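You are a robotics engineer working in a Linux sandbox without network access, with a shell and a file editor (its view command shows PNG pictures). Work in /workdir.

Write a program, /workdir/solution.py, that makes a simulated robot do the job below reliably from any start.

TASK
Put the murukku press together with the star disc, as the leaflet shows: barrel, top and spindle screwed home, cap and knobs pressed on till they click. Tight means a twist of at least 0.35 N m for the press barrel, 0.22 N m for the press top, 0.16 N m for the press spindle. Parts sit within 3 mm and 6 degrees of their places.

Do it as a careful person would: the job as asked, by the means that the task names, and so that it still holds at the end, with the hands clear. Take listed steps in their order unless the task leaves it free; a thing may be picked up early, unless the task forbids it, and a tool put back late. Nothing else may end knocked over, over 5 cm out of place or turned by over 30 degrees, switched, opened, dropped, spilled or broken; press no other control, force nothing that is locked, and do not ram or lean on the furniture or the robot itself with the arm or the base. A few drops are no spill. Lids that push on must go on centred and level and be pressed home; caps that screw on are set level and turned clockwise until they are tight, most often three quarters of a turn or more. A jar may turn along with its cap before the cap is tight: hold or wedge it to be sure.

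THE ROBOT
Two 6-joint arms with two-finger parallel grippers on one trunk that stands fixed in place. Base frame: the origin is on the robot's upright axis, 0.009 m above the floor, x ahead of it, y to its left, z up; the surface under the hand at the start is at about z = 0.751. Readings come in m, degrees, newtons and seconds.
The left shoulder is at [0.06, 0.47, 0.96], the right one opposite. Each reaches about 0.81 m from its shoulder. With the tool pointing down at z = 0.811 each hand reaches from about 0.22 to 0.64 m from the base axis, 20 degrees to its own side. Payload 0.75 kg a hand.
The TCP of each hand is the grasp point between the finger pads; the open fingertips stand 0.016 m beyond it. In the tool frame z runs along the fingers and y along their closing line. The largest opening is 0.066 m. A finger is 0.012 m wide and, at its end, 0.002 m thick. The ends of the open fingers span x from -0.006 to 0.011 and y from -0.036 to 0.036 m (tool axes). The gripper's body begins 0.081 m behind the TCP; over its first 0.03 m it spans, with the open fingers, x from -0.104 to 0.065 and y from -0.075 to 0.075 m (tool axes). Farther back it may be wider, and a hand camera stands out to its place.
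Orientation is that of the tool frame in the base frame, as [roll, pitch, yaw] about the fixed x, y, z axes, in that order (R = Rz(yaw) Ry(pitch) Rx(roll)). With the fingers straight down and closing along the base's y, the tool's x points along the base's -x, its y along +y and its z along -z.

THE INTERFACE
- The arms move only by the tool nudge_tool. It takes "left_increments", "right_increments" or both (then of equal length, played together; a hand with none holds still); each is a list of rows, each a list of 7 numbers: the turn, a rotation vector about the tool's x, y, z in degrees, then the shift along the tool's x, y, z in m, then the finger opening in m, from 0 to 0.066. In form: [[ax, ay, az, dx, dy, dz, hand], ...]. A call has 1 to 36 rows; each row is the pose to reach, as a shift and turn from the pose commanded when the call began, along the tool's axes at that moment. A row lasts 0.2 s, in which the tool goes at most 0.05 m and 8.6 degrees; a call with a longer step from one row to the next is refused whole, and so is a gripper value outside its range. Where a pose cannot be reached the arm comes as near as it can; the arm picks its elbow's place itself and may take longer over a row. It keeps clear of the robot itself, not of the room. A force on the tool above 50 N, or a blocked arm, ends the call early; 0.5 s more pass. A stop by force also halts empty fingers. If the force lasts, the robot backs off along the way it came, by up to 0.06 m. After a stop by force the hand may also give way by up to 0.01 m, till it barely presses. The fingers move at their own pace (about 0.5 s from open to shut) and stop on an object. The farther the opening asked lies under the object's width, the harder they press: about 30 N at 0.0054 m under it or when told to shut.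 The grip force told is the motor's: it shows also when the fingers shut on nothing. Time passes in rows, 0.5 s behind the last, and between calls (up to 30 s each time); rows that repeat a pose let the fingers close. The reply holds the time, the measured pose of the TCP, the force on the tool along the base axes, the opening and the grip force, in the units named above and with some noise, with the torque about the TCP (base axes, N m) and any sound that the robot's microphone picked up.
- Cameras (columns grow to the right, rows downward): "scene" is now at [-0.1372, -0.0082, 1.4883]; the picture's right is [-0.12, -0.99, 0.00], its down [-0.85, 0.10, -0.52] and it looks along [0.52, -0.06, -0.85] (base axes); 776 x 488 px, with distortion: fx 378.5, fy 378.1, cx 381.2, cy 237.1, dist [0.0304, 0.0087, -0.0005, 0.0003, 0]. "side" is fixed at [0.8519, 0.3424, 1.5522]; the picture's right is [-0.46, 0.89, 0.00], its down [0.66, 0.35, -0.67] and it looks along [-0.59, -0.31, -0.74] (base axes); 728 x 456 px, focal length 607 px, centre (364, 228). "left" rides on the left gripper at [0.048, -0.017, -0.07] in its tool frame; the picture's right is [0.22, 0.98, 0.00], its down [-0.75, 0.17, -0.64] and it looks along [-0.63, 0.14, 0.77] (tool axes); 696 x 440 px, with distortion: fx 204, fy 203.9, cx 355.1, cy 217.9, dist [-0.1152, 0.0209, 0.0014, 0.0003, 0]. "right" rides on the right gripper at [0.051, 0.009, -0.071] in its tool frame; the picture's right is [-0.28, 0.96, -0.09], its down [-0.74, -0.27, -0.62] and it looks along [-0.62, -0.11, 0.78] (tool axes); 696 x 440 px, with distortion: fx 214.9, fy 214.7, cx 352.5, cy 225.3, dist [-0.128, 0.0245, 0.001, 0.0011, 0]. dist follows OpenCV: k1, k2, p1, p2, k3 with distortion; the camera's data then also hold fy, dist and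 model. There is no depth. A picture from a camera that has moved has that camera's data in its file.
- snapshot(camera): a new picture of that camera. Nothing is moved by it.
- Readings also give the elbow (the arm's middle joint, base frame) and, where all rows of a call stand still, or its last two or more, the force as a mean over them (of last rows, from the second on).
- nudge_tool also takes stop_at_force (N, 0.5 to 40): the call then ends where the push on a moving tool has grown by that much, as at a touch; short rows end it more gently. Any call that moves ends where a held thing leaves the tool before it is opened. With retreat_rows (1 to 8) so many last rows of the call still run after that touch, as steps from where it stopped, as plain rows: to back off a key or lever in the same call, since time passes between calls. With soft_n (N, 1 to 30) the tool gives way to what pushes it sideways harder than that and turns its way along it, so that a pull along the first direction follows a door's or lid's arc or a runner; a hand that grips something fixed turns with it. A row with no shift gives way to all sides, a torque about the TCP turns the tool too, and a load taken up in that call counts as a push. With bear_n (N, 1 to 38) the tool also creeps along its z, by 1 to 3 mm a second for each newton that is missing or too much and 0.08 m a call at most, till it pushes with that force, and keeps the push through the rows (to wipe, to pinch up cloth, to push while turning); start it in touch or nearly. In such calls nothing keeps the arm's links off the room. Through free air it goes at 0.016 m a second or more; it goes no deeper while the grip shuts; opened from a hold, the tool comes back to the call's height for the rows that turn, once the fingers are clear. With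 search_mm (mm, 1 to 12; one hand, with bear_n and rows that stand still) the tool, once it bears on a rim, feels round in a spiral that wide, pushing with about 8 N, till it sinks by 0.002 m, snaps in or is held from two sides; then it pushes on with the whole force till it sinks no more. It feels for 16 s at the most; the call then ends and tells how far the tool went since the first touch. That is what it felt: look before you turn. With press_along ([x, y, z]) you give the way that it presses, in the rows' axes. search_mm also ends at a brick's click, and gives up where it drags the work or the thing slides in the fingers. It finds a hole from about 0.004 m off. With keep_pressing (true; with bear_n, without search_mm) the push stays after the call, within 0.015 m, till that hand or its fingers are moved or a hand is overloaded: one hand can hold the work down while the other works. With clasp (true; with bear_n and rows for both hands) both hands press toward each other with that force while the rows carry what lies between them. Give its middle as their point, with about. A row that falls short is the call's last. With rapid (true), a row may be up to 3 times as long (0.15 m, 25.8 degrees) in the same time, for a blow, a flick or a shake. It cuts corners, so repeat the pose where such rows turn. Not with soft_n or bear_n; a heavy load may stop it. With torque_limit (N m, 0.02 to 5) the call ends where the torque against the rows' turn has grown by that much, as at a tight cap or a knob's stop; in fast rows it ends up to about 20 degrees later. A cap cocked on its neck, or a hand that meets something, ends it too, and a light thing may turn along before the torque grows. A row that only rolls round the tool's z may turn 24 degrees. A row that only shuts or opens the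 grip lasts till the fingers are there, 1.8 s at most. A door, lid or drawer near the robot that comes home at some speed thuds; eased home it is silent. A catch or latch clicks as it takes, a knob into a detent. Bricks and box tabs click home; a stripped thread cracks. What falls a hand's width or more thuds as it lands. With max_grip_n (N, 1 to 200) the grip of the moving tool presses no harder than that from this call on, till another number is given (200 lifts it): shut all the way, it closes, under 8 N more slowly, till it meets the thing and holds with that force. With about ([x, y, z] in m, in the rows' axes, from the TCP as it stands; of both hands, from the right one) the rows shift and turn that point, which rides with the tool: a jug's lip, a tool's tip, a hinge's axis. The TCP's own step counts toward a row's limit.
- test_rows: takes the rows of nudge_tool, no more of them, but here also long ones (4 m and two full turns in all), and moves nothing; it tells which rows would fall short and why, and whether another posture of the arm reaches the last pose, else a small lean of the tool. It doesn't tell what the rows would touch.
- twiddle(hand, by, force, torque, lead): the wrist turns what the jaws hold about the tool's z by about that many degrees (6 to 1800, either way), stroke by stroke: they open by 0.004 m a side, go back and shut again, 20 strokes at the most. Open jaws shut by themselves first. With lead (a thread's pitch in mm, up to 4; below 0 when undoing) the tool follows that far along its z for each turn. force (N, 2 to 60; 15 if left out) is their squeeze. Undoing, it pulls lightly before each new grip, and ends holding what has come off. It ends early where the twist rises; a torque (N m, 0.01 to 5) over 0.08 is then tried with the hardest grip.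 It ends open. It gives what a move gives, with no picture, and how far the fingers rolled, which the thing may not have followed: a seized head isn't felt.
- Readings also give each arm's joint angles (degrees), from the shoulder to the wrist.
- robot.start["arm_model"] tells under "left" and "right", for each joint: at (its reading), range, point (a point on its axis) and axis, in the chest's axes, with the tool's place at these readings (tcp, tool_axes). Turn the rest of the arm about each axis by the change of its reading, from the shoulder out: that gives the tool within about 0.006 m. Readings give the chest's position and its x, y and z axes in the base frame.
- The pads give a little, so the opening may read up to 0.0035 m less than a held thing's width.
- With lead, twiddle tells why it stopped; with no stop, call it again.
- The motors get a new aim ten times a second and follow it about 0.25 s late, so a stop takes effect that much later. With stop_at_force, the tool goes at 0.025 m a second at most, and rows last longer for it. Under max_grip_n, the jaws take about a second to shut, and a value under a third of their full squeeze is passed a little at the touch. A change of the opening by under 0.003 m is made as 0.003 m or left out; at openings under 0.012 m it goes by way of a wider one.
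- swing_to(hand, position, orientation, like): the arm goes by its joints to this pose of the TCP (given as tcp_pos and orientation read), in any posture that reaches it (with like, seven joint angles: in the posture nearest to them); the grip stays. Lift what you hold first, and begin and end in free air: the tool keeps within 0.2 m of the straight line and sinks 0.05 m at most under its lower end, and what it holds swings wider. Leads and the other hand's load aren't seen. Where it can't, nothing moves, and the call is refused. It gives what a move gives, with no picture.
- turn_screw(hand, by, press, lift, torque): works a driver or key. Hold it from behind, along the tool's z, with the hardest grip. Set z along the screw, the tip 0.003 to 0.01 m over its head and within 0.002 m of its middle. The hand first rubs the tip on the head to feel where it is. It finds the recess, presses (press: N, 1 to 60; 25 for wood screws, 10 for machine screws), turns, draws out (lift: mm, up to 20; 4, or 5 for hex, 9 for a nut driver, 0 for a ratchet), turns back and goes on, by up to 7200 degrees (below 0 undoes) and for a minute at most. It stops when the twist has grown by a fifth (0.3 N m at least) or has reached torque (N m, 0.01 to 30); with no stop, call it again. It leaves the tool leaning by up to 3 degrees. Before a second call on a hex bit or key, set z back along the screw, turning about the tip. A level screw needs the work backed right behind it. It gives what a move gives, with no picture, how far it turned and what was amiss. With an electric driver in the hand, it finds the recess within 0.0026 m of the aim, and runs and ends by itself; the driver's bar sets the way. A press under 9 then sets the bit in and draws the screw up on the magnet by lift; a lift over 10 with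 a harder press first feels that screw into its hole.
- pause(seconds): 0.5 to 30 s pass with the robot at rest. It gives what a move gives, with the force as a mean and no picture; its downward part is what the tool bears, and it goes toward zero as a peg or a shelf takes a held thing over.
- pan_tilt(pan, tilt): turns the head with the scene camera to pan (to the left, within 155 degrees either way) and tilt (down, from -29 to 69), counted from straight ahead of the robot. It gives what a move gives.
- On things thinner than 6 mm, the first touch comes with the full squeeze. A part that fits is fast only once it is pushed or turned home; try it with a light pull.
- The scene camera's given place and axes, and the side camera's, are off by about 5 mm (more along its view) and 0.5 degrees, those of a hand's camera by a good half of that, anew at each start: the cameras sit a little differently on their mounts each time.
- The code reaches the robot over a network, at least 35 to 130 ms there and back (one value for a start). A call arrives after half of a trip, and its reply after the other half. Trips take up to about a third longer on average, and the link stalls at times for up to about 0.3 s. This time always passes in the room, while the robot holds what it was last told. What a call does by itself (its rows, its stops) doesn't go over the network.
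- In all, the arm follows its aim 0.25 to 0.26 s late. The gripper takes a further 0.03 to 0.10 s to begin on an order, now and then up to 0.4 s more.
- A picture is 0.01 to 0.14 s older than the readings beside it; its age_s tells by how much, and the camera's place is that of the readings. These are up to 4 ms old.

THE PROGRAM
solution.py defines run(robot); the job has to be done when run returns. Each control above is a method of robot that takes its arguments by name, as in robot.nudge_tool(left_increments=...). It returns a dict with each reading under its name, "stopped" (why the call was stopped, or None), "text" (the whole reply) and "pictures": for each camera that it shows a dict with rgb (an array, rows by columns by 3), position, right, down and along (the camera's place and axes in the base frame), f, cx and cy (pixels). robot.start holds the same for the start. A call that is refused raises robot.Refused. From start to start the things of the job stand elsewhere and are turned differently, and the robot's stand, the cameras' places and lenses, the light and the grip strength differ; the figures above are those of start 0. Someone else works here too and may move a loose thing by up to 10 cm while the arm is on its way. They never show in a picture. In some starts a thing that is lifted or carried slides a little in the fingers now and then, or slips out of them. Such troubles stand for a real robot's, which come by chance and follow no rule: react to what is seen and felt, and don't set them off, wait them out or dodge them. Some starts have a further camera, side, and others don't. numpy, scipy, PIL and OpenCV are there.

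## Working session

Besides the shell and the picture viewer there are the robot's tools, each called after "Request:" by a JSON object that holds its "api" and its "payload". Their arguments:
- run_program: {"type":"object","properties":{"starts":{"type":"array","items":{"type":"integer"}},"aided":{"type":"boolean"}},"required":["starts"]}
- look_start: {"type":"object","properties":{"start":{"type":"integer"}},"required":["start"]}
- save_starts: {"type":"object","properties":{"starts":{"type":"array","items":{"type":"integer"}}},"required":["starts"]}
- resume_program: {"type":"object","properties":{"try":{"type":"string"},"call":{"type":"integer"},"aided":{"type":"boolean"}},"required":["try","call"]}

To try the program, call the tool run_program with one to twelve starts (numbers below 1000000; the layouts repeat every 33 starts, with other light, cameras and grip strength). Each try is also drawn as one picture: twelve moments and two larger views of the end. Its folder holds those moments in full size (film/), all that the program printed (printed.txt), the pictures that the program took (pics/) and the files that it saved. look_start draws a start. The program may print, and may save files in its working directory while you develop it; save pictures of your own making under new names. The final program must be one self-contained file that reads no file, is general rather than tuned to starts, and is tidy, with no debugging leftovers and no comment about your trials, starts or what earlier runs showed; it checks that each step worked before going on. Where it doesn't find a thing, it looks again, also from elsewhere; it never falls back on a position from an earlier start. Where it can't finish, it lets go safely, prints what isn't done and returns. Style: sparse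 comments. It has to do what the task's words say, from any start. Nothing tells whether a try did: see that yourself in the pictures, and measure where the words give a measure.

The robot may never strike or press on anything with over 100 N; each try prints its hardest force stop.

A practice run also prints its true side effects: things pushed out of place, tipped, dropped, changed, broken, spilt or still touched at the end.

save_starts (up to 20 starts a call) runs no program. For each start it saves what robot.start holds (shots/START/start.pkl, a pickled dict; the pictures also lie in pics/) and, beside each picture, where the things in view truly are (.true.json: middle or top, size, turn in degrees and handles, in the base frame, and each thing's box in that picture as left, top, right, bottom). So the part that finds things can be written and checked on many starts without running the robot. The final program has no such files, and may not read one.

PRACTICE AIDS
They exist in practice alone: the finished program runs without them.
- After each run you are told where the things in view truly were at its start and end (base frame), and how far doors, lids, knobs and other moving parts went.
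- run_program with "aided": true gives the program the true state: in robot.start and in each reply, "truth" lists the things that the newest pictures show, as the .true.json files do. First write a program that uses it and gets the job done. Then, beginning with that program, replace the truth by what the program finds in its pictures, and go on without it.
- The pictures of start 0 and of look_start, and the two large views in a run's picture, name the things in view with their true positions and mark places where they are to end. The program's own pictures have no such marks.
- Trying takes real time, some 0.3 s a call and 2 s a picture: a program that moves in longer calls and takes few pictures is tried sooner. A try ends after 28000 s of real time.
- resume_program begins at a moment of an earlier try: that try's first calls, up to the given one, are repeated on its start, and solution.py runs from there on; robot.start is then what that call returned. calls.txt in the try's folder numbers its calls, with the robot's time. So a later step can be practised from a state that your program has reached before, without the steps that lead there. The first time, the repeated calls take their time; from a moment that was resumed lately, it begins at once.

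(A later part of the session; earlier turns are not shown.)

```bash
cd /workdir && cat src/10_geom.py src/15_hand.py src/26_parts.py src/40_arm.py src/45_bench.py
```

```text
"""Puts the murukku press together with two soft arms, by eye and by touch."""
from collections import namedtuple
from contextlib import suppress
from copy import copy
from functools import cache, cached_property
from itertools import product

import cv2
import numpy as np
from scipy import ndimage, sparse
from scipy.sparse.csgraph import connected_components
from scipy.spatial import ConvexHull, cKDTree
from scipy.spatial.transform import Rotation

MM, DEG = 1e-3, np.pi / 180
X, Y, Z = np.eye(3)
DOWN = np.diag([-1.0, 1.0, -1.0])
WIDE = 0.066
ROUGH_TABLE = 0.758


class Trouble(Exception):
    """A step did not work; it may be tried again."""


# ---------------------------------------------------------------- geometry

def norm(v):
    return np.linalg.norm(v, axis=-1)


def unit(v):
    return v / np.maximum(norm(v), 1e-12)[..., None]


def wrap(angle, period=2 * np.pi):
    return (angle + period / 2) % period - period / 2


def heading_of(v):
    return np.arctan2(v[..., 1], v[..., 0])


def turn(vector):
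    return Rotation.from_rotvec(vector).as_matrix()


def turn_of(matrix):
    return Rotation.from_matrix(matrix).as_rotvec()


def uprighting(axis):
    """The least rotation that makes this axis point up."""
    across = np.cross(axis, Z)
    return turn(unit(across) * np.arctan2(norm(across), axis[2]))


def about(axis, angle):
    """Rotation matrices about coordinate axis 0, 1 or 2."""
    angle = np.asarray(angle, float)
    i, j = (axis + 1) % 3, (axis + 2) % 3
    m = np.zeros(angle.shape + (3, 3))
    m[..., axis, axis] = 1
    m[..., i, i] = m[..., j, j] = np.cos(angle)
    m[..., j, i] = np.sin(angle)
    m[..., i, j] = -m[..., j, i]
    return m


def skew(v):
    return np.cross(np.eye(3), v[..., None, :])


def pose(p=(0, 0, 0), r=np.eye(3)):
    p = np.asarray(p, float)
    t = np.zeros(np.broadcast_shapes(p.shape[:-1], r.shape[:-2]) + (4, 4))
    t[..., :3, :3], t[..., :3, 3], t[..., 3, 3] = r, p, 1
    return t


def pos(t):
    return t[..., :3, 3]


def rot(t):
    return t[..., :3, :3]


def axis_of(t):
    return t[..., :3, 2]


def inverse(t):
    return np.linalg.inv(t)


def apply(t, points):
    """Points (n, 3) under one pose or a stack of poses."""
    return points @ np.swapaxes(rot(t), -1, -2) + (pos(t)[..., None, :] if np.ndim(points) > 1 else pos(t))


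def shifted(t, by):
    return pose(pos(t) + by, rot(t))


def turned(t, r, centre):
    return pose(centre, r) @ pose(-centre) @ t


def nudged(t, step):
    return pose(pos(t) + step[:3], turn(step[3:]) @ rot(t))


def step_between(a, b):
    return np.r_[pos(b) - pos(a), turn_of(rot(b) @ rot(a).T)]


def grid(*axes):
    return np.stack(np.meshgrid(*axes, indexing='ij'), -1).reshape(-1, len(axes))


class Chain:
    """An arm's kinematics, as it is read and as it truly is."""
    # joint zeros, base shift, camera shift, camera tilt
    SPREAD = np.r_[np.array([0.6, 0.4, 0.6, 3, 3, 3]) * DEG, [6 * MM] * 3, [5 * MM] * 3, [0.3 * DEG] * 2]

    def __init__(self, start, name):
        model = start['arm_model'][name]
        points = np.array(model['point'])
        upper = points[3] - points[1]
        self.name = name
        self.side = 1 if name == 'left' else -1
        self.signs = np.array([-self.side, 1, 1, -self.side, 1, -self.side])
        self.shoulder = points[1] + start['chest position']
        self.upper, self.fore = norm(upper), norm(points[5] - points[3])
        self.hand = norm(model['tcp'] - points[5])
        ahead = about(2, -self.side * model['at'][0] * DEG) @ X
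        self.crook = np.arctan2(upper @ ahead, upper[2]) - model['at'][1] * DEG
        self.limits = np.delete(model['range'], 2, 0) * DEG
        self.errors = np.zeros(len(self.SPREAD))
        self.tcp = np.array([-0.3, 0.6, 0]) * MM

    def links(self, q):
        """Elbow, wrist and tool pose of the faultless arm."""
        base = about(2, q[..., 0])
        fore = base @ about(1, q[..., 1] + q[..., 2])
        r = fore @ about(2, q[..., 3]) @ about(1, q[..., 4]) @ about(2, q[..., 5])
        elbow = self.shoulder + self.upper * (base @ about(1, q[..., 1] + self.crook))[..., 2]
        wrist = elbow + self.fore * fore[..., 2]
        return elbow, wrist, pose(wrist + self.hand * r[..., 2], r)

    def nominal(self, q):
        return self.links(q)[2]

    def flange(self, q, errors):
        return shifted(self.nominal(q + errors[:6]), errors[6:9])

    def tool(self, q):
        return self.flange(q, self.errors) @ pose(self.tcp)

    def camera(self, q, read, errors):
        mount = inverse(self.nominal(q)) @ read
        return self.flange(q, errors) @ nudged(mount, np.r_[errors[9:], 0])

    def jacobian(self, q):
        t = self.tool(q + np.vstack([np.zeros(6), 1e-5 * np.eye(6)]))
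        return np.array([step_between(t[0], b) for b in t[1:]]).T / 1e-5

    def solve(self, t, wrist=None):
        """Joint readings that put the true tool at these poses, with the wrist bent to the given side or the easier."""
        w = pos(t) - rot(t) @ (self.tcp + self.hand * Z) - self.errors[6:9] - self.shoulder
        a, b = self.upper, self.fore
        bend = np.arccos(np.clip((norm(w) ** 2 - a * a - b * b) / (2 * a * b), -1, 1))
        heading = np.arctan2(w[..., 1], w[..., 0])
        lift = np.arctan2(norm(w[..., :2]), w[..., 2]) - np.arctan2(b * np.sin(bend), a + b * np.cos(bend))
        m = np.swapaxes(about(2, heading) @ about(1, lift + bend), -1, -2) @ rot(t)
        down, up = (np.stack([heading, lift - self.crook, bend + self.crook,
                              np.arctan2(s * m[..., 1, 2], s * m[..., 0, 2]), s * np.arccos(np.clip(m[..., 2, 2], -1, 1)),
                              np.arctan2(s * m[..., 2, 1], -s * m[..., 2, 0])], -1) - self.errors[:6] for s in (1, -1))
        if wrist is None:
            wrist = norm(up[..., 3::2] * [1.3, 1]) - norm(down[..., 3::2] * [1.3, 1])
        return np.where(np.asarray(wrist)[..., None] >= 0, down, up)

    def slack(self, q):
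        """How far the joints are from their stops, a straight elbow and a straight wrist."""
        stops = np.minimum(q - self.limits[:, 0], self.limits[:, 1] - q) - abs(self.errors[:6])
        return np.min([stops.min(-1) - 3 * DEG, q[..., 2] - self.crook - 16 * DEG, abs(q[..., 4]) - 12 * DEG], 0)

    def joints(self, reply):
        """The joint readings, made finer with the tool's reading."""
        q = np.delete(reply[self.name + '_joint angles'], 2) * self.signs * DEG
        read = pose(reply[self.name + '_tcp_pos'],
                    Rotation.from_euler('xyz', reply[self.name + '_orientation'], degrees=True).as_matrix())
        t = self.nominal(q + np.vstack([np.zeros(6), 1e-5 * np.eye(6)]))
        weight = np.r_[[15.0] * 3, [1.0] * 3]
        j = np.array([step_between(t[0], b) * weight for b in t[1:]]).T / 1e-5
        return q + np.linalg.solve(j.T @ j + np.eye(6), j.T @ (step_between(t[0], read) * weight))


def lattice(x, y, z, radius):
    """Balls (x, y, z, radius) that fill a box given by its spans in mm."""
    centres = grid(*[np.linspace(a + 0.7 * radius, b - 0.7 * radius, max(round((b - a) / radius / 1.2), 1))
                     for a, b in (x, y, z)])
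    return np.c_[centres, np.full(len(centres), radius)] * MM


# A shut finger's corners at its tip, knuckle and root, in the tool frame.
FINGER = np.array([[(-2.3, 0, 16), (8, 0, 16), (8, 2, 16), (-2.3, 2, 16)],
                   [(-27, 7, -54), (26, 7, -47), (24, 28.5, -47), (-25, 23, -54)],
                   [(-20, 7, -84), (20, 7, -84), (20, 28, -84), (-20, 28, -84)]]) * MM
GRIPPER = np.vstack([lattice((-33, 33), (-76, 76), (-118, -81), 16), lattice((-113, -30), (-23, 23), (-140, -93), 17),
                     lattice((-32, 32), (-32, 32), (-230, -118), 30), lattice((36, 64), (-30, 30), (-84, -58), 17)])


def hand_balls(opening):
    rims = np.concatenate([FINGER, (FINGER + np.roll(FINGER, 1, 1)) / 2], 1)
    finger = np.vstack([rims[0] + share * (rims[1] - rims[0]) for share in np.linspace(0, 1, 9) ** 1.5])
    finger = np.pad(finger + opening / 2 * Y, ((0, 0), (0, 1)))
    return np.vstack([finger, finger * [1, -1, 1, 1], GRIPPER])


PIN = 53.1
SHAPES = {
    'stand': [Lathe([(0, 0), (70, 0), (74.8, 3), (74.8, 11), (71.5, 14.2), (0, 14.2)]),
              Lathe([(18.3, 59.3), (33.8, 59.3), (33.8, 76), (25.5, 76), (25.5, 64.6), (18.3, 64.6)])],
    'disc': [Lathe([(0, 0), (23.5, 0), (23.9, 2.5), (0, 2.5)])],
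    'barrel': [Lathe([(22, 0), (24.5, 0), (24.5, 11.6), (27.8, 11.6), (27.8, 17), (25, 17), (25, 75), (22, 75)])],
    'piston': [Lathe([(0, 0), (20, 0), (21.2, 1), (21.2, 8.3), (7, 8.3), (7, 57.3), (10, 57.3), (10, 72.2), (0, 72.2)])],
    'top': [Lathe([(25.7, 0), (28.8, 0), (28.8, 14.5), (26.9, 16), (13, 16), (13, 31.3), (12.1, 32), (6.1, 32),
                   (6.1, 12.3), (25.7, 12.3)])],
    'spindle': [Lathe([(0, 0), (4, 0), (5.4, 1.5), (5.4, 49.2), (11, 49.2), (11, 61), (5.4, 61), (5.4, 72.7),
                       (3.2, 72.7), (3.2, 79.7), (2, 81), (0, 81)])],
    'handle': [Lathe([(5.4, 0), (10.9, 0), (10.9, 12), (5.4, 12)]),
               Lathe([(0, 0.6), (6.8, 0.6), (6.8, 8), (0, 8)], stretch=54),
               *(Lathe([(0, 8), (3.4, 8), (3.4, 23), (2.6, 24), (0, 24)], x=x) for x in (PIN, -PIN))],
    'cap': [Lathe([(4, 0), (8.8, 0), (8.8, 9), (6.1, 11.8), (0, 11.8), (0, 9), (4, 9)])],
    'knob': [Lathe([(4.3, 0), (8.5, 0), (8.8, 6.3), (11, 15.5), (11.4, 21.2), (11, 26.2), (7.8, 30.8), (0, 30.8),
                    (0, 17), (4.3, 17)])],
    'holder': [Lathe([(6.7, 0), (14.8, 0), (14.8, 30), (6.7, 30)])],
    'bottle cap': [Lathe([(0, 0), (18.5, 0), (18.5, 51), (0, 51)])],
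}
SHAPES['spare disc'] = SHAPES['disc']
WEIGHTS = {'disc': 0.3, 'barrel': 2.2, 'piston': 0.9, 'top': 1.7, 'spindle': 0.7, 'handle': 0.5}


# ---------------------------------------------------------------- moving

class Arm(Chain):
    """Drives one arm in joint space, allowing for the joints' friction and softness."""
    SAG = np.array([0, 3.47, 1.78, 9.4, 5.0, 0]) * DEG
    FRICTION, RUB = np.array([0.145, 0.415, 0.39, 0.06, 0.157, 0.13]) * DEG, np.array([0, 0.52, 0, 0.35, 0.4, 0])
    STIFFNESS = np.array([43, 200, 227, 10.4, 37, 10.4])

    def __init__(self, bot, name):
        super().__init__(bot.robot.start, name)
        self.bot = bot
        self.q = self.joints(bot.reply)
        self.asked, self.load, self.hold, self.plans = WIDE, None, None, []
        self.halted()
        self.eye = View(bot.reply['pictures'][name], self, self.q, WIDE).relative(self.at)
        self.parked = self.solve(pose([0.3, 0.5 * self.side, 1.08], DOWN))

    @property
    def at(self):
        return self.tool(self.q)

    @property
    def opening(self):
        return self.bot.reply[self.name + '_opening']

    @property
    def holding(self):
        return self.asked == 0 and self.opening > 3 * MM

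    @property
    def force(self):
        return np.array(self.bot.reply.get(self.name + '_mean force', self.bot.reply[self.name + '_wrist_force']))

    def twist(self, centre):
        """The torque on the tool about the upright through a point."""
        return (self.bot.reply[self.name + '_wrist_torque'] + np.cross(pos(self.at) - centre, self.force))[2]

    @property
    def other(self):
        return self.bot.arms[self.side > 0]

    def balls(self, q, opening, load=None):
        """The centres and radii of balls that make up the hand, its load and the forearm, in each posture."""
        balls = hand_balls(opening)
        if load:
            balls = np.vstack([balls, np.pad(load.skin(), ((0, 0), (0, 1)))])
        elbow, wrist, _ = self.links(q)
        forearm = wrist[:, None] + np.linspace(0, 1, 7)[:, None] * (elbow - wrist)[:, None]
        return np.concatenate([apply(self.tool(q), balls[:, :3]), forearm], 1), np.r_[balls[:, 3], [0.05] * 7]

    def send(self, aims, **options):
        """Plays joint aims as rows, with more rows between those that lie too far apart. Tells if they were stopped."""
        rows, last = [], self.aim
        for aim in aims:
            step = step_between(self.nominal(last), self.nominal(aim))
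            count = int(max(norm(step[:3]) / 0.046, norm(step[3:]) / (8 * DEG))) + 1
            rows += list(np.linspace(last, aim, count + 1)[1:])
            last = aim
        for first in range(0, len(rows), 36):
            part = np.array(rows[first:first + 36])
            steps = inverse(self.nominal(self.aim)) @ self.nominal(part)
            table = np.c_[turn_of(rot(steps)) / DEG, pos(steps), np.full(len(part), self.asked)]
            self.aim = part[-1]
            reply = self.bot.call('nudge_tool', **{self.name + '_increments': table.tolist()}, **options)
            if reply['stopped']:
                return self.halted()
        return False

    def halted(self):
        self.aim, self.unsure = self.relaxed(), True
        return True

    def relaxed(self):
        """The aim that just holds the arm where it is."""
        self.bias, self.going = np.zeros((2, 6)), np.zeros(6)
        return self.aims_for(self.q[None])[0]

    def anchor(self):
        """A swing on the spot makes the aim known again after a stop."""
        if self.unsure:
            self.swing(self.q)

    def bending(self, q, wrench):
        """How far the aims have to lie beyond the joints for the tool to exert this force and torque."""
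        return self.jacobian(q).T @ wrench / self.STIFFNESS

    def aims_for(self, path):
        """The aims lead the joints by their sag under the weight of the arm and its load, and by their friction."""
        elbow, wrist, tool = self.links(path[:, None] + np.vstack([np.zeros(6), 1e-5 * np.eye(6)]))
        heights = np.array([0.29 * elbow + 0.467 * wrist + 0.243 * pos(tool), pos(tool)])[..., 2]
        own, carried = (heights[..., 1:] - heights[..., :1]) / 1e-5
        sags = self.SAG * own + WEIGHTS.get(self.load and self.load.kind, 0) / self.STIFFNESS * carried
        aims = []
        for q, last, sag in zip(path, [self.q, *path], sags):
            self.going = np.clip(self.going + (q - last) / (0.02 * DEG), -1, 1)
            aims.append(q + sag + self.bias[0] + self.going * (self.FRICTION + self.RUB * abs(sag) + self.bias[1]))
        return aims

    def follow(self, path, rest=2, push=0, **options):
        """Goes along a path, bearing down on the way if asked to. Tells if it was stopped."""
        aims = self.aims_for(np.array(path))
        pushing = [aim + self.bending(q, np.r_[-push * Z, 0, 0, 0]) for aim, q in zip(aims, path)]
        return self.send(pushing + rest * aims[-1:], **options)

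    def swing(self, goal):
        """Goes straight in joint space."""
        self.bias = np.zeros((2, 6))
        aim = self.aims_for(goal[None])[0]
        t = self.nominal(aim)
        try:
            reply = self.bot.call('swing_to', hand=self.name, position=pos(t).tolist(),
                                  orientation=Rotation.from_matrix(rot(t)).as_euler('xyz', degrees=True).tolist(),
                                  like=np.insert(aim * self.signs / DEG, 2, 0).tolist())
        except Trouble:
            return self.follow(np.linspace(self.q, goal, int(abs(goal - self.q).max() / (4 * DEG)) + 2)[1:])
        self.aim, self.unsure = aim, False
        return bool(reply['stopped']) and self.halted()

    def line_to(self, target, pace=0.01):
        start = self.at
        step = step_between(start, target)
        count = int(max(norm(step[:3]) / pace, norm(step[3:]) / (6 * DEG))) + 1
        return self.solve(np.array([nudged(start, step * k / count) for k in range(1, count + 1)]), self.q[4])

    def track(self, path, rest):
        """Follows a path and learns from the miss at its end."""
        if self.follow(path, rest):
            raise Trouble(self.bot.reply['stopped'])
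        self.bias = np.clip(self.bias + (path[-1] - self.q) * [np.full(6, 0.3), 0.2 * self.going], -0.6 * DEG, 0.6 * DEG)

    def move(self, target, pace=0.01):
        self.track(self.line_to(target, pace), 2)

    def creep(self, target, point, across=0.3 * MM, up=0.8 * MM):
        """Takes a point of the tool (given at the target) nearer, by the joints that can do it most finely.
        Tells if it is there already."""
        weigh = np.block([[np.eye(3), -skew(point - pos(target))], [np.zeros((3, 3)), np.eye(3)]])
        weigh /= np.array([across, across, up, 0.7 * DEG, 0.7 * DEG, 1.5 * DEG])[:, None]
        miss = weigh @ step_between(self.at, target)
        if max(norm(miss[:2]), abs(miss[2]), norm(miss[3:])) < 1.4:
            return True
        effect, choices = weigh @ self.jacobian(self.q), grid(*[[0, 1]] * 6)[1:]
        moves = np.linalg.pinv(effect * choices[:, None]) @ miss
        scatter = choices * (0.025 * DEG + 0.1 * abs(np.sign(moves) - self.going) * self.FRICTION)
        left = norm(moves @ effect.T - miss) ** 2 + norm(scatter * norm(effect.T)) ** 2
        self.track([self.q + moves[np.argmin(left)]], 1)
        return False

    def settle(self, target, point, tries, **limits):
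        return any(self.creep(target, point, **limits) for _ in range(tries))

    def grip(self, opening, force=200):
        self.asked = float(np.clip(opening, 0, WIDE))
        self.send([self.aim] * 2, max_grip_n=force)
        return self.opening

    def look(self):
        if not self.bot.still:
            self.bot.call('pause', seconds=0.5)
        picture = self.bot.call('snapshot', camera=self.name)['pictures'][self.name]
        view = View(picture, self, self.q, self.opening)
        view.mask_fingers((self.other.at, self.other.opening))
        return view


class Bot:
    def __init__(self, robot):
        self.robot, self.reply, self.still, self.heard = robot, robot.start, True, ''
        self.arms = [Arm(self, 'left'), Arm(self, 'right')]

    def call(self, control, **arguments):
        try:
            reply = getattr(self.robot, control)(**arguments)
        except self.robot.Refused as refusal:
            raise Trouble(str(refusal)) from refusal
        self.heard += str(reply.get('heard', ''))
        if 'left_joint angles' in reply:
            self.reply, self.still = reply, control != 'swing_to'
            for arm in self.arms:
                arm.q = arm.joints(reply)
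        return reply

    def look(self):
        return View(self.call('snapshot', camera='scene')['pictures']['scene'])


# ---------------------------------------------------------------- room to move

CLUTTER = 0.12
STEPS = ['disc', 'barrel', 'piston', 'top', 'spindle', 'handle', 'cap', 'knob', 'knob']


class Bench:
    """The table and what stands on it."""

    def __init__(self, bot):
        self.bot = bot
        self.level, self.scale, self.card, self.front = ROUGH_TABLE, 1.0, None, None
        self.press, self.placed, self.loose, self.boards = [], [], [], []
        self.unseen, self.lost = CLUTTER, False

    @property
    def solids(self):
        return self.press + self.placed + self.loose

    @property
    def middle(self):
        """A frame amid the work, square to the leaflet."""
        return pose([*pos(self.card)[:2], self.level], about(2, heading_of(-axis_of(self.card)))) @ pose([-0.085, -0.12, 0])

    def part(self, kind):
        return next(thing for thing in self.press if thing.kind == kind)

    def distance(self, points, skip=()):
        """The press's loose parts may be brushed aside, so they count as a little less solid."""
        on_card = (points - pos(self.card)) @ rot(self.card)
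        card = np.max([abs(on_card[..., 0]) - CARD_WIDTH / 2, on_card[..., 2],
                       points[..., 2] - pos(self.card)[2] - CARD_HEIGHT * np.cos(CARD_LEAN)], 0)
        trunk = np.maximum(points[..., 0] - 0.19, points[..., 2] - 0.845)
        least = np.min([points[..., 2] - self.level - self.unseen, card - 2 * MM, trunk], 0)
        unsure = [Slab(stand.at, [130, 130, 225]) for stand in self.press[:1] if self.unseen]
        for thing in self.solids + self.boards + unsure:
            if thing not in skip:
                near = ((points - thing.middle) ** 2).sum(-1) < (thing.extent + 0.05) ** 2
                gap = thing.distance(points[near])
                if thing in self.loose and thing.kind in STEPS:
                    gap = np.maximum(gap, 1.7 * MM + 0.15 * gap)
                least[near] = np.minimum(least[near], gap)
        return least

    def astray(self, points):
        """How far points lie outside the part of the table whose things are known."""
        known = [t.skin() for t in self.solids] + [apply(b.at, grid([-1, 1], [-1, 1], [0]) * b.half) for b in self.boards]
        hull = ConvexHull(np.vstack(known + [grid([-0.3, 0.25], [-0.6, 0.6], [0])])[:, :2]).equations
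        return (points[..., :2] @ hull[:, :2].T + hull[:, 2]).max(-1)

    def gaps(self, arm, q, opening, load=None, skip=()):
        """The distances of the hand's, the forearm's and a load's points from everything else."""
        points, radii = arm.balls(q, opening, load)
        least = self.distance(points, skip)
        others, sizes = arm.other.balls(np.vstack([arm.other.q, *arm.other.plans]), WIDE)
        for size in (0, 0.017, 0.03, 0.05):
            tree = cKDTree(others[:, abs(sizes - size) < 0.004].reshape(-1, 3))
            least = np.minimum(least, tree.query(points, distance_upper_bound=0.13)[0] - size - 0.008)
        low = points[..., 2] - radii < self.level + CLUTTER + 0.01
        least -= radii
        if low.any() and not self.unseen:
            unknown = 0.04 - self.astray(points[low]) - np.broadcast_to(radii, low.shape)[low]
            least[low] = np.minimum(least[low], np.maximum(unknown, 3 * MM))
        return least

    def cost(self, arm, tools, opening, rises, thing=None, skip=(), wrist=None):
        """How awkward it is to come straight down to each tool pose at a thing; infinite where that can't be done."""
        wrist, total = arm.solve(tools, wrist)[:, 4], np.zeros(len(tools))
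        for rise in rises:
            slack = arm.slack(arm.solve(shifted(tools, rise * Z), wrist))
            total = np.maximum(total, np.where(slack < 0, np.inf, 1.5 * np.exp(-abs(slack) / (8 * DEG))))
        for rise in rises:
            left = np.isfinite(total)
            q = arm.solve(shifted(tools[left], rise * Z), wrist[left])
            gaps = self.gaps(arm, q, opening, skip=(thing, *skip))
            if thing:
                points, radii = arm.balls(q, opening)
                gaps = np.minimum(gaps, 2 * (thing.distance(points) - radii))
            crowding = 0.05 * np.exp(-abs(gaps) / (4 * MM)) + np.exp(-abs(gaps) / (0.6 * MM))
            total[left] += np.where(gaps.min(1) < 0.5 * MM, np.inf, crowding.sum(1))
        return total

    def route(self, arm, goal, load=None, leeway=0.012):
        """Joint waypoints to the goal that keep clear of everything."""
        ends = np.array([arm.q, goal])
        room, tips = self.gaps(arm, ends, arm.opening, load).min(1), pos(arm.tool(ends))

        def spare(a, b):
            path = a + (b - a) * np.sin(np.linspace(0, np.pi / 2, int(abs(b - a).max() / (2 * DEG)) + 12))[:, None] ** 2
            wanted = (room + 0.2 * norm(pos(arm.tool(path))[:, None] - tips)).min(1) - MM
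            return min((self.gaps(arm, path, arm.opening, load).min(1) - np.minimum(wanted, 0.022)).min(), 0)

        def exits(q):
            t, found = arm.tool(q), [(0, 0, q)]
            inward = unit((arm.shoulder - pos(t)) * [1, 1, 0])
            steps = [rise * Z for rise in (0.06, 0.13, 0.22, 0.3)]
            steps += [far * way + rise * Z for way in (-axis_of(t), arm.side * Y, -X, inward)
                      for far, rise in ((0.07, 0.01), (0.14, 0.03), (0.1, 0.12))]
            for step in steps:
                vias = arm.solve(shifted(t, step + np.linspace(0, 0.2, 11)[:, None] * inward), q[4])
                for via in vias[vias[:, 2] > arm.crook + 16 * DEG][:1]:
                    via = via if arm.slack(via) > 0 and abs(via - q).max() < 1.5 else np.r_[via[:3], q[3:]]
                    found.append((norm(step), spare(q, via), via))
            return found

        best, way = spare(*ends), []
        if best < 0:
            for first, last in sorted(product(*map(exits, ends)), key=lambda pair: pair[0][0] + pair[1][0]):
                if min(first[1], last[1]) > best + 0.5 * MM:
                    least = min(first[1], last[1], spare(first[2], last[2]))
                    if least > best:
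                        best, way = least, [via for far, _, via in (first, last) if far]
        note('   route', best / MM) if best < -2 * MM and leeway > 0.01 else 0
        if best < -leeway:
            raise Trouble('there is no free way for the arm')
        return way + [goal]

    def go(self, arm, goal, load=None, **options):
        for via in self.route(arm, goal, load, **options):
            if arm.swing(via):
                raise Trouble(self.bot.reply['stopped'])

    def park(self, arm):
        arm.plans = []
        if abs(arm.q - arm.parked).max() > 5 * DEG:
            self.go(arm, arm.parked, leeway=0.03)
```

```bash
cd /workdir && cat src/25_shapes.py src/50_survey.py src/55_find.py
```

```text
# ---------------------------------------------------------------- shapes

class Lathe:
    """A profile (radius, height; mm, anticlockwise) turned about z, drawn out along x by stretch and set at x."""
    CELL, BORDER = 0.25 * MM, 30 * MM

    def __init__(self, profile, stretch=0, x=0):
        self.profile, self.stretch, self.x = np.array(profile, float) * MM, stretch * MM, x * MM

    @cached_property
    def field(self):
        size = ((self.profile.max(0) + [self.BORDER, 2 * self.BORDER]) / self.CELL).astype(int)
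        solid = np.zeros(size[::-1], np.uint8)
        cv2.fillPoly(solid, [np.int32((self.profile + [0, self.BORDER]) / self.CELL * 16)], 1, shift=4)
        outside, inside = ndimage.distance_transform_edt(1 - solid), ndimage.distance_transform_edt(solid)
        return np.float32((outside - inside + solid) * self.CELL)

    def distance(self, p):
        r = np.hypot(np.maximum(abs(p[..., 0] - self.x) - self.stretch, 0), p[..., 1])
        cell = np.stack([r, p[..., 2] + self.BORDER], -1) / self.CELL
        within = np.clip(cell, 0, np.array(self.field.shape[::-1]) - 1.01)
        return sample(self.field, within) + norm(cell - within) * self.CELL

    def edges(self, eye, spacing):
        """Points and tangents of the creases and outlines that face the eye, and the profile index of each."""
        eye = eye - self.x * X
        ahead = np.roll(self.profile, -1, 0) - self.profile
        normal = unit(ahead[:, ::-1] * [1, -1])
        earlier = np.roll(normal, 1, 0)
        radius = self.profile[:, 0]
        counts = np.ceil((2 * np.pi * radius + 4 * self.stretch) / spacing * (radius > 0)).astype(int)
        k = np.repeat(np.arange(len(radius)), counts)
        r, share = radius[k], np.concatenate([(np.arange(n) + 0.5) / n for n in counts if n])
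        half, run = np.where(share < 0.5, 1, -1), share % 0.5 * (2 * np.pi * r + 4 * self.stretch)
        angle = np.minimum(run / r, np.pi)
        out = half[:, None] * np.c_[np.sin(angle), -np.cos(angle), 0 * r]
        points = r[:, None] * out + np.c_[half * (self.stretch - run + angle * r), 0 * r, self.profile[k, 1]]
        sight = unit(eye - points)
        sight = np.c_[(sight * out).sum(1), sight[:, 2]]
        a, b = (sight * normal[k]).sum(1), (sight * earlier[k]).sum(1)
        convex = (earlier[:, 0] * normal[:, 1] > earlier[:, 1] * normal[:, 0])[k]
        sharp = ((normal * earlier).sum(1) < 0.65)[k]
        keep = (a * b < 0) & convex | (a > 0) & (b > 0) & sharp
        found = [(points[keep], np.cross(Z, out[keep]), k[keep].astype(float))]

        counts = np.round(norm(ahead) / spacing * (radius > 0)).astype(int)
        k = np.repeat(np.arange(len(radius)), counts)
        share = np.concatenate([(np.arange(n) + 0.5) / max(n, 1) for n in counts])
        r, z = (self.profile[k] + share[:, None] * ahead[k]).T
        with np.errstate(all='ignore'):
            swing = np.arccos((r + (z - eye[2]) * normal[k, 1] / normal[k, 0]) / norm(eye[:2]))
        keep = np.isfinite(swing) & (normal[k, 0] > 0)
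        for side in (1, -1):
            angle = np.arctan2(eye[1], eye[0]) + side * swing[keep]
            out = np.c_[np.cos(angle), np.sin(angle), 0 * angle]
            points = r[keep, None] * out + np.c_[np.sign(out[:, 0]) * self.stretch, 0 * angle, z[keep]]
            found.append((points, unit(ahead[k[keep], :1] * out + ahead[k[keep], 1:] * Z), (k + share)[keep]))
        points, tangents, index = (np.concatenate(column) for column in zip(*found))
        return points + self.x * X, tangents, index


class Slab:
    """A board, by the pose of its underside and its sides in mm."""

    def __init__(self, at, sides):
        self.at, self.half = at, np.array(sides) * MM / 2
        self.middle, self.extent = apply(at, self.half * Z), norm(self.half)

    def distance(self, points):
        beyond = abs((points - self.middle) @ rot(self.at)) - self.half
        return norm(np.maximum(beyond, 0)) + np.minimum(beyond.max(-1), 0)


class Thing:
    """A part where it is believed to be."""

    def __init__(self, kind, at, scale=1.0):
        self.kind, self.at, self.scale = kind, at, scale
        self.lathes = SHAPES[kind]

    def moved(self, at):
        return Thing(self.kind, at, self.scale)

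    @property
    def height(self):
        return self.scale * max(lathe.profile[:, 1].max() for lathe in self.lathes)

    @property
    def radius(self):
        return self.scale * max(lathe.profile[:, 0].max() + lathe.stretch for lathe in self.lathes)

    @property
    def extent(self):
        return np.hypot(self.radius, self.height / 2)

    @property
    def middle(self):
        return apply(self.at, self.height / 2 * Z)

    @property
    def tilt(self):
        return np.arccos(np.clip(axis_of(self.at)[2], -1, 1))

    def point(self, z, x=0):
        """A point of the part, given in mm of its drawing."""
        return apply(self.at, np.array([x, 0, z]) * MM * self.scale)

    def distance(self, points):
        local = (points - pos(self.at)) @ rot(self.at) / self.scale
        return self.scale * np.min([lathe.distance(local) for lathe in self.lathes], 0)

    def hides(self, points, eye):
        way = unit(eye - points)
        nearest = ((self.middle - points) * way).sum(1)
        test = (norm(points + nearest[:, None] * way - self.middle) < self.extent) & (nearest > -self.extent)
        if not test.any():
            return test
        first = np.maximum(nearest[test] - self.extent, 0.8 * MM)[:, None]
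        lengths = first + (nearest[test, None] + self.extent - first) * np.linspace(0, 1, 36) ** 1.4
        hidden = np.zeros(len(points), bool)
        hidden[test] = (self.distance(points[test, None] + lengths[..., None] * way[test, None]) < -0.25 * MM).any(1)
        return hidden

    def edges(self, eye, spacing, others=()):
        """The edge points and tangents that are seen from the eye."""
        local_eye = (eye - pos(self.at)) @ rot(self.at) / self.scale
        found = [lathe.edges(local_eye, max(spacing, self.extent / 30)) for lathe in self.lathes]
        points = apply(self.at, self.scale * np.vstack([f[0] for f in found]))
        tangents = np.vstack([f[1] for f in found]) @ rot(self.at).T
        for thing in (self, *others):
            seen = ~thing.hides(points, eye)
            points, tangents = points[seen], tangents[seen]
        return points, tangents

    def edges_in(self, view, others=()):
        points, tangents = self.edges(pos(view.pose), 2 * view.scale_at(self.middle), others)
        seen = view.shows(points)
        return points[seen], tangents[seen]

    def stripes_in(self, view):
        """Points and tangents along the ridges of the spindle's thread."""
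        facing = heading_of(apply(inverse(self.at), pos(view.pose)))
        angle, height = grid(facing + np.array([-0.55, 0, 0.55]), np.arange(3, 47, 1.7) * MM).T
        points = apply(self.at, self.scale * (5.5 * MM * about(2, angle)[..., 0] + height[:, None] * Z))
        seen = view.shows(points) & (self.kind == 'spindle')
        return points[seen], (about(2, angle[seen])[..., 1] + 0.15 * Z) @ rot(self.at).T

    def skin(self):
        """Points on the surface."""
        rings = [about(2, np.arange(12) * 30 * DEG)[:, None] @ np.insert(lathe.profile, 1, 0, 1)[..., None]
                 for lathe in self.lathes]
        points = [ring.reshape(-1, 3) + (lathe.x + lathe.stretch * np.sign(ring.reshape(-1, 3))) * X
                  for ring, lathe in zip(rings, self.lathes)]
        return apply(self.at, self.scale * np.vstack(points))

    def flipped(self):
        return self.moved(self.at @ pose(self.height * Z, about(0, np.pi)))

    def agreement(self, views, others=(), moves=None, blur=0):
        """How well the views' edges bear the thing out, from 0 to 1; or that after each of some small moves a view."""
        matches, count = np.zeros(moves[0].shape[:-2] if moves else ()), 10
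        for view, move in zip(views, moves or [np.eye(4)] * len(views)):
            edges = self.edges_in(view, others)
            for (points, tangents), weight in ((edges, 1), (self.stripes_in(view), len(edges[0]) / 120)):
                matches += weight * view.edge_match(points, tangents, move, blur) if len(points) else 0
            count += len(edges[0])
        return matches / count

    def fitted(self, *arguments, **options):
        return fit_together([self], *arguments, **options)[0]


def group_agreement(things, views, others, *arguments):
    return np.mean([t.agreement(views, [o for o in (*things, *others) if o is not t], *arguments) for t in things], 0)


def scan(things, views, shift, tilt, others):
    """Tries many moves with shifts and tilts about so large. Returns the best one's score and the things after it.

    Two cameras' lines of sight never quite meet, so the gap between them is sought as well."""
    chance, steps, middle = np.random.default_rng(), np.zeros((1, 7)), things[-1].middle
    gaps = np.outer([0.5, -0.5], unit(np.cross(pos(views[0].pose) - middle, pos(views[-1].pose) - middle)))
    spread = np.r_[shift * np.ones(3), tilt * np.ones(3), 0.8 * MM]
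    count = 25 * np.count_nonzero(spread) ** 2
    for share, blur in ((1, 2.5), (0.5, 2), (0.3, 1.4), (0.18, 1), (0.1, 0.6)):
        steps = np.vstack([steps, chance.choice(steps, count) + share * spread * chance.normal(size=(count, 7))])
        moves = pose(middle + steps[:, :3], turn(steps[:, 3:6])) @ pose(-middle)
        scores = group_agreement(things, views, others, [shifted(moves, steps[:, 6:] * gap) for gap in gaps], blur)
        order = np.argsort(0.002 * norm(steps / (spread + 1e-9)) ** 2 - scores)
        steps = steps[order[:20]]
    views = [view.relative(pose(steps[0, 6] * gap)) for view, gap in zip(views, gaps)]
    things = fit_together([t.moved(moves[order[0]] @ t.at) for t in things], views, shift, tilt / 3, (2, 1.3, 1), others)
    return group_agreement(things, views, others), things


def fit_together(things, views, shift, tilt=0, reaches=(3, 1.5, 1), others=(), growth=0):
    """The things, moved as one onto their edges in the views; shift, tilt and growth tell how far they may be off."""
    middle = things[-1].middle

    def placed(x):
        r = turn(x[3:6])
        return [Thing(t.kind, pose(middle + x[:3] + (1 + x[6]) * r @ (pos(t.at) - middle), r @ rot(t.at)),
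                      t.scale * (1 + x[6])) for t in things]

    def edges(x):
        group = placed(x)
        for view in views:
            found = [t.edges_in(view, [o for o in (*group, *others) if o is not t]) for t in group]
            points, tangents = (np.vstack(column) for column in zip(*found))
            local = (points - middle - x[:3]) @ turn(x[3:6]) / (1 + x[6])
            yield view, lambda y, local=local: middle + y[:3] + (1 + y[6]) * local @ turn(y[3:6]).T, tangents

    spread = np.r_[shift * np.ones(3), tilt * np.ones(3), growth] + 1e-6
    return placed(fit_edges(edges, np.zeros(7), spread, reaches)[0])


# ---------------------------------------------------------------- looking round

def look_for_card(bot):
    for pan, tilt in ((0, 47), (15, 40), (-15, 40), (0, 55)):
        bot.call('pan_tilt', pan=pan, tilt=tilt)
        bot.call('pause', seconds=0.5)
        view = bot.look()
        card, contrast = find_card(view)
        if contrast > 12:
            return view, card
    raise Trouble('the leaflet is not to be seen')


def steepness(eye, points):
    """The weight of a view for mapping these points from above."""
    return np.clip(unit(eye - points)[..., 2] - 0.62, 0, 1)


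def viewpoints(bench, arm, spots, count, heights, marks=None):
    """Varied postures from which the hand's camera covers these spots of the table, and shows the marks."""
    chance, tries = np.random.default_rng(), 90 * count
    p = chance.choice(spots, tries) + chance.uniform([-0.06, -0.06, heights[0]], [0.06, 0.06, heights[1]], (tries, 3))
    yaw, lean, roll = chance.uniform([-100, -38, -28], [100, 28, 28], (tries, 3)).T * DEG
    q = arm.solve(pose(p, about(2, heading_of(p - arm.shoulder)) @ about(1, -lean) @ about(0, roll) @ about(2, yaw) @ DOWN), 1)
    q = q[arm.slack(q) > 3 * DEG]
    q = q[bench.gaps(arm, q, WIDE).min(1) > 0.025]
    tools = arm.tool(q)
    cover = arm.eye.shows(apply(inverse(tools), spots)) * steepness(pos(tools @ arm.eye.pose)[:, None], spots)
    bonus = 1 if marks is None else 0.3 + np.sqrt(arm.eye.shows(apply(inverse(tools), marks)).mean(1))
    chosen = []
    for lot in np.array_split(np.arange(len(q)), count)[:len(q)]:
        gain = bonus * (cover / (0.15 + cover[chosen].sum(0)) ** 1.5).sum(1)
        chosen.append(lot[gain[lot].argmax()])
    return q[sorted(chosen, key=lambda k: -arm.side * q[k, 0])]


def sweep(bench, arm, postures):
    views = []
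    for q in postures:
        bench.go(arm, q)
        views.append(arm.look())
    bench.park(arm)
    return views


def look_round(bench, count):
    views = []
    marks = apply(bench.card, grid(np.linspace(-0.18, 0.18, 6), np.linspace(0.03, 0.27, 4), [0]))
    for arm in bench.bot.arms:
        spots = apply(bench.middle, grid(np.arange(-0.13, 0.22, 0.03), arm.side * np.arange(-0.04, 0.5, 0.03), [0]))
        spots = spots[(spots - pos(bench.card)) @ axis_of(bench.card) > -0.03 if arm.side > 0 else slice(None)]
        views += sweep(bench, arm, viewpoints(bench, arm, spots, count, (0.16, 0.22), marks))
    return views


# ---------------------------------------------------------------- finding things

# Spans of redness and yellowness.
BRASS, GREY, WOOD = [(0.08, 0.2), (0.45, 1.3)], [(-0.08, -0.12), (0.06, 0.05)], [(0.2, -0.05), (0.45, 0.32)]
# Each loose thing's colour and the tilts at which it can rest, with the plainest to see first.
LOOKS = {'disc': (BRASS, [0]), 'top': (BRASS, [0, 90, 180]), 'piston': (GREY, [0, 100, 180]),
         'barrel': (BRASS, [0, 92, 180]), 'holder': (None, [0]), 'bottle cap': (None, [0, 90]),
         'handle': (GREY, [0, 90, 180]), 'cap': (GREY, [0, 90, 180]), 'knob': (WOOD, [0, 88, 180]),
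         'spindle': (GREY, [0, 76, 84, 96])}


def resting(kind, scale, tilts=None, step=None):
    """The thing in each way that it can lie, with its middle over the origin."""
    for tilt in tilts or LOOKS[kind][1]:
        thing = Thing(kind, pose(r=about(0, tilt * DEG)), scale)
        flat = shifted(thing.at, -thing.middle * [1, 1, 0] - thing.skin()[:, 2].min() * Z)
        period = 2 * np.pi if tilt % 180 else np.pi if kind == 'handle' else 0.01
        for yaw in np.arange(0, period, step or min(6 * MM / thing.extent, 0.3)):
            yield thing.moved(pose(r=about(2, yaw)) @ flat)


def stencil(thing, count=40):
    """Points, channels and weights that tell the thing from above; edges of each direction count alike."""
    points, tangents = thing.edges(np.array([0.001, 0, 0.6]), 2 * MM)
    angle = 2 * heading_of(tangents)
    rarity = np.cumsum(1 / np.exp(1.5 * np.cos(angle - angle[:, None])).sum(1))
    edge = np.searchsorted(rarity, np.arange(0.5, count) / count * rarity[-1])
    speckled = thing.kind == 'spindle' and thing.tilt > 0.5
    body = apply(thing.at, grid([-4 * MM, 0, 4 * MM], [0], np.linspace(0.05, 0.95, 12 * speckled) * thing.height))
    return (np.vstack([points[edge], points[edge], body]), np.repeat([0, 1, 2], [count, count, len(body)]),
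            np.r_[np.cos(angle[edge]), -np.sin(angle[edge]), np.ones(len(body))] / count)


class Relief:
    """The edges on which several views agree, in level layers over the table."""
    CELL = np.array([1.5, 1.5, 3]) * MM

    def __init__(self, views, corner, size):
        self.corner = corner
        nx, ny, layers = (np.array(size) / self.CELL / [8, 8, 1]).astype(int)
        self.grain = np.zeros((layers, 3, 8 * nx, 8 * ny), np.float32)
        for k, layer in enumerate(self.grain):
            nodes = grid(8 * np.arange(-1, nx + 1) + 3.5, 8 * np.arange(-1, ny + 1) + 3.5, [k]) * self.CELL
            nodes = apply(corner, nodes).reshape(nx + 2, ny + 2, 3)
            total = np.full(layer.shape[1:], 0.15, np.float32)
            for view in views:
                steep = steepness(pos(view.pose), nodes)
                used = np.flatnonzero(steep.any(0))
                if len(used) > 3:
                    pixels, weight = (cv2.resize(np.float32(m[:, used]), None, fx=8, fy=8)[8:-8, 8:-8]
                                      for m in (view.project(nodes), steep))
                    weight *= cv2.remap(view.free, pixels, None, cv2.INTER_NEAREST)
                    tone = tone_of(cv2.remap(view.rgb, pixels, None, cv2.INTER_LINEAR))
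                    span = slice(8 * used[0], 8 * used[-2])
                    layer[..., span] += weight * grain_of(tone, 0.03)
                    total[:, span] += weight
            layer /= total

    def cells(self, points):
        return apply(inverse(self.corner), points) / self.CELL

    def erase(self, points):
        """Drops the edges over and under a body that is known."""
        outline = cv2.convexHull(np.int32(self.cells(points).round()[:, [1, 0]].copy()))
        keep = np.ones(self.grain.shape[2:], np.uint8)
        self.grain *= cv2.erode(cv2.fillConvexPoly(keep, outline, 0), np.ones((3, 3)))

    def line_strength(self, frames):
        """How clear an edge runs along each frame's y."""
        cells = self.cells(apply(frames, grid([0], np.arange(-0.4, 0.4, 0.01), [0])))
        return -sample(self.grain[round(cells[0, 0, 2]), 0], cells[..., [1, 0]]).mean(1)

    def boards(self, foot):
        """The clearest board on each side of the stand's foot."""
        _, split, k = self.cells(foot + 8 * MM * Z).round().astype(int)
        best = {}
        for yaw in np.arange(-25, 25.1, 1) * DEG:
            pairs = []
            for heading, sides in ((yaw, np.arange(162, 199, 3)), (yaw + 90 * DEG, np.arange(202, 244, 3))):
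                across, along = about(2, heading)[:2, :2].T
                line = cv2.line(np.zeros((101, 101), np.float32), *np.int32(50.5 + np.outer([50, -50], along[::-1])), 1)
                edge = np.sin(2 * heading) * self.grain[k, 1] - np.cos(2 * heading) * self.grain[k, 0]
                edge = np.minimum(cv2.filter2D(edge, -1, line / line.sum()), 0.35)
                steps = np.outer(sides * MM / 2 / self.CELL[0], across).round().astype(int)
                pairs.append((sides, np.array([np.roll(edge, d, (0, 1)) + np.roll(edge, -d, (0, 1)) for d in steps])))
            total = sum(strength.max(0) for _, strength in pairs)
            for side in (1, -1):
                aside = side * (np.arange(total.shape[1]) - split) * self.CELL[1]
                _, score, _, (j, i) = cv2.minMaxLoc(total * ((aside > 0.16) & (aside < 0.3)))
                if side not in best or score > best[side][0]:
                    at = self.corner @ pose(self.CELL * [i, j, 0] + (foot - pos(self.corner)) * Z, about(2, yaw))
                    best[side] = score, Slab(at, [sides[strength[:, i, j].argmax()] for sides, strength in pairs] + [8])
        return [board for _, board in best.values()]

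    def candidates(self, shapes, levels, count):
        """The scores and places where one of these shapes, set on one of these levels, fits best."""
        shape, found = self.grain.shape[2:], []
        for thing in shapes:
            points, channels, weights = stencil(thing)
            for level in levels:
                lift = (level - pos(self.corner)[2]) * Z
                score = np.zeros(shape, np.float32)
                for (*cell, k), channel, weight in zip(((points + lift) / self.CELL).round().astype(int), channels, weights):
                    into, source = (tuple(slice(max(s * d, 0), n + min(s * d, 0)) for d, n in zip(cell, shape)) for s in (-1, 1))
                    cv2.scaleAdd(self.grain[min(k, len(self.grain) - 1), channel][source], weight, score[into], score[into])
                for _ in range(count):
                    _, best, _, (j, i) = cv2.minMaxLoc(score)
                    cv2.circle(score, (j, i), 8, 0, -1)
                    found.append((best, thing.moved(self.corner @ shifted(thing.at, self.CELL * [i, j, 0] + lift))))
        chosen = []
        for best, thing in sorted(found, key=lambda pair: -pair[0]):
            near = [t for _, t in chosen if norm(thing.middle - t.middle) < thing.extent]
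            same = any(norm(thing.middle - t.middle) < 0.012 and axis_of(thing.at) @ axis_of(t.at) > 0.7 for t in near)
            if len(near) < 4 and not same:
                chosen.append((best, thing))
            if len(chosen) == count:
                break
        return chosen


def nearest_views(views, point, count=8):
    return sorted((v for v in views if v.shows(point)), key=lambda v: v.scale_at(point))[:count]


def tones_at(points, view):
    return np.log(sample(view.rgb, view.project(points[view.shows(points)])) + 20.0)


def balance_white(views, chain, card):
    paper = apply(card, grid(np.linspace(-0.19, 0.19, 16), np.linspace(0.02, 0.27, 12), [0]))
    tones = np.vstack([tones_at(paper, v) for v in views if v.chain is chain])
    tones = tones[tones.max(1) < np.log(270)]
    chain.white = np.median(tones - tones[:, 1:2], 0)


def miscolour(thing, views):
    """How far the thing's colour, against the leaflet's white, lies from what it should be."""
    span = LOOKS[thing.kind][0]
    points = thing.middle + 0.6 * (thing.skin() - thing.middle)
    hue = np.median(-np.diff(np.vstack([tones_at(points, v) - v.chain.white for v in views] + [0 * X])), 0)
    return norm(hue - np.clip(hue, *span)) if span else 0


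def starriness(disc, views):
    """The star disc has a hole in its middle and nothing round it; the others have holes or a slot farther out."""
    spots = grid(*[np.arange(-16, 16.1, 0.8) * MM] * 2, [2.5 * MM])
    radius, points = norm(spots[:, :2]) / MM, apply(disc.at, spots * disc.scale)
    tones = [tones_at(points, v) for v in views if v.shows(points).all()] or [0 * points]
    marks = norm(np.mean([t - np.median(t, 0) for t in tones], 0))
    return marks[radius < 4].mean() / (np.percentile(marks[(radius > 9) & (radius < 16)], 95) + 0.01)


def find_fixtures(bench, relief, views):
    """The stand, which at first gives the table's height and the parts' size, the boards and the table's front edge."""
    new = not bench.press
    sizes = [Thing('stand', pose(), scale) for scale in np.unique(bench.scale + new * np.arange(-0.12, 0.14, 0.02))]
    score, stand = relief.candidates(sizes, np.unique(bench.level + new * np.arange(-18, 22, 3) * MM), 1)[0]
    if score < 0.2:
        raise Trouble('the stand is not to be seen')
    stand = stand.fitted(nearest_views(views, stand.middle, 12), np.array([3, 3, 3 * new]) * MM, growth=0.02 * new)
    bench.level, bench.scale, bench.lost = pos(stand.at)[2], stand.scale, False
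    bench.press = [t.moved(shifted(t.at, stand.middle - bench.press[0].middle)) for t in bench.press] or [stand]
    x, yaw = grid(np.arange(-0.185, -0.08, MM), np.arange(-6, 6, 0.2) * DEG).T
    fronts = bench.middle @ pose(x[:, None] * X, about(2, yaw))
    bench.front = fronts[relief.line_strength(fronts).argmax()]
    bench.boards = relief.boards(pos(stand.at))


def find_loose(bench, relief, views):
    """What is not on the press yet, wherever and however it lies. Tells if all its parts were found."""
    wanted = STEPS[len(bench.press) - 1:]
    kinds = wanted + ['disc', 'disc', 'holder', 'bottle cap']
    relief.erase(apply(bench.card, grid([-0.21, 0.21], [0, 0.5], [0])))
    relief.erase(apply(bench.front, grid([-0.2, -0.02], [-0.7, 0.7], [0])))
    stand, bench.loose = bench.press[0], []
    relief.erase(Thing('top', stand.at, 1.2 * stand.scale).skin())
    for kind in filter(kinds.count, LOOKS):
        heights = [0, 8, 17] if kind == 'disc' else [0, 8, 14] if kind in ('cap', 'knob') else [0, 8]
        rated, count = [], kinds.count(kind)
        for score, thing in relief.candidates(resting(kind, bench.scale), stand.point(0)[2] + np.array(heights) * MM * bench.scale,
                                              6 + 4 * count):
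            near = nearest_views(views, thing.middle)
            level = kind != 'handle' and np.sin(thing.tilt) < 0.1
            thing = thing.fitted(near, 3 * MM, 0 if level else 5 * DEG, others=bench.solids)
            merit = thing.agreement(near, bench.solids) + 0.6 * score - 1.5 * miscolour(thing, near)
            afloat = abs(bench.distance(thing.skin(), bench.loose).min()) - (11 if kind == 'disc' else 4) * MM
            rated.append((merit - np.clip(afloat / (30 * MM), 0, 0.15), thing))
        for merit, thing in sorted(rated, key=lambda pair: -pair[0]):
            if all(norm(thing.middle - t.middle) > 0.016 and t.distance(thing.skin()).min() > -4 * MM for t in bench.loose):
                note(kind, merit) if count and merit < 0.55 else 0
                if count and merit > {'disc': 0.6, 'cap': 0.55}.get(kind, 0.41):
                    bench.loose.append(thing)
                    relief.erase(thing.skin())
                    count -= 1
                else:
                    break
    discs = sorted((t for t in bench.loose if t.kind == 'disc'), key=lambda t: -starriness(t, nearest_views(views, t.middle)))
    for disc in discs[wanted.count('disc'):]:
        disc.kind = 'spare disc'
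    return sum(t.kind in wanted for t in bench.loose) == len(wanted)


def relief_of(bench, views):
    return Relief(views, bench.middle @ pose([-0.19, -0.58, -0.021]), (0.42, 1.1, 0.129))


def search(bench):
    """Looks the table over anew."""
    for _ in range(2):
        bench.loose, bench.unseen = [], CLUTTER
        views = look_round(bench, 12)
        bench.unseen, relief = 0, relief_of(bench, views)
        if bench.lost:
            find_fixtures(bench, relief, views)
        if find_loose(bench, relief, views):
            return


def survey(bench):
    """Learns how the arms truly stand and where everything is."""
    arms = bench.bot.arms
    for arm in arms:
        arm.swing(arm.parked)
    head, bench.card = look_for_card(bench.bot)
    views = []
    for count in (14, 8):
        views += look_round(bench, count)
        print_marks, _, fits = calibrate([head] + views, arms, bench.card)
        note('fits', fits)
        if all(sum(v.chain is arm and n > 15 for v, n in zip(views, fits[1:])) > 7 for arm in arms):
            break
    bench.card, bench.unseen = card_through(print_marks, bench.card), 0
    for arm in arms:
        balance_white(views, arm, bench.card)
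    relief = relief_of(bench, views)
    find_fixtures(bench, relief, views)
    if not find_loose(bench, relief, views):
        search(bench)
```

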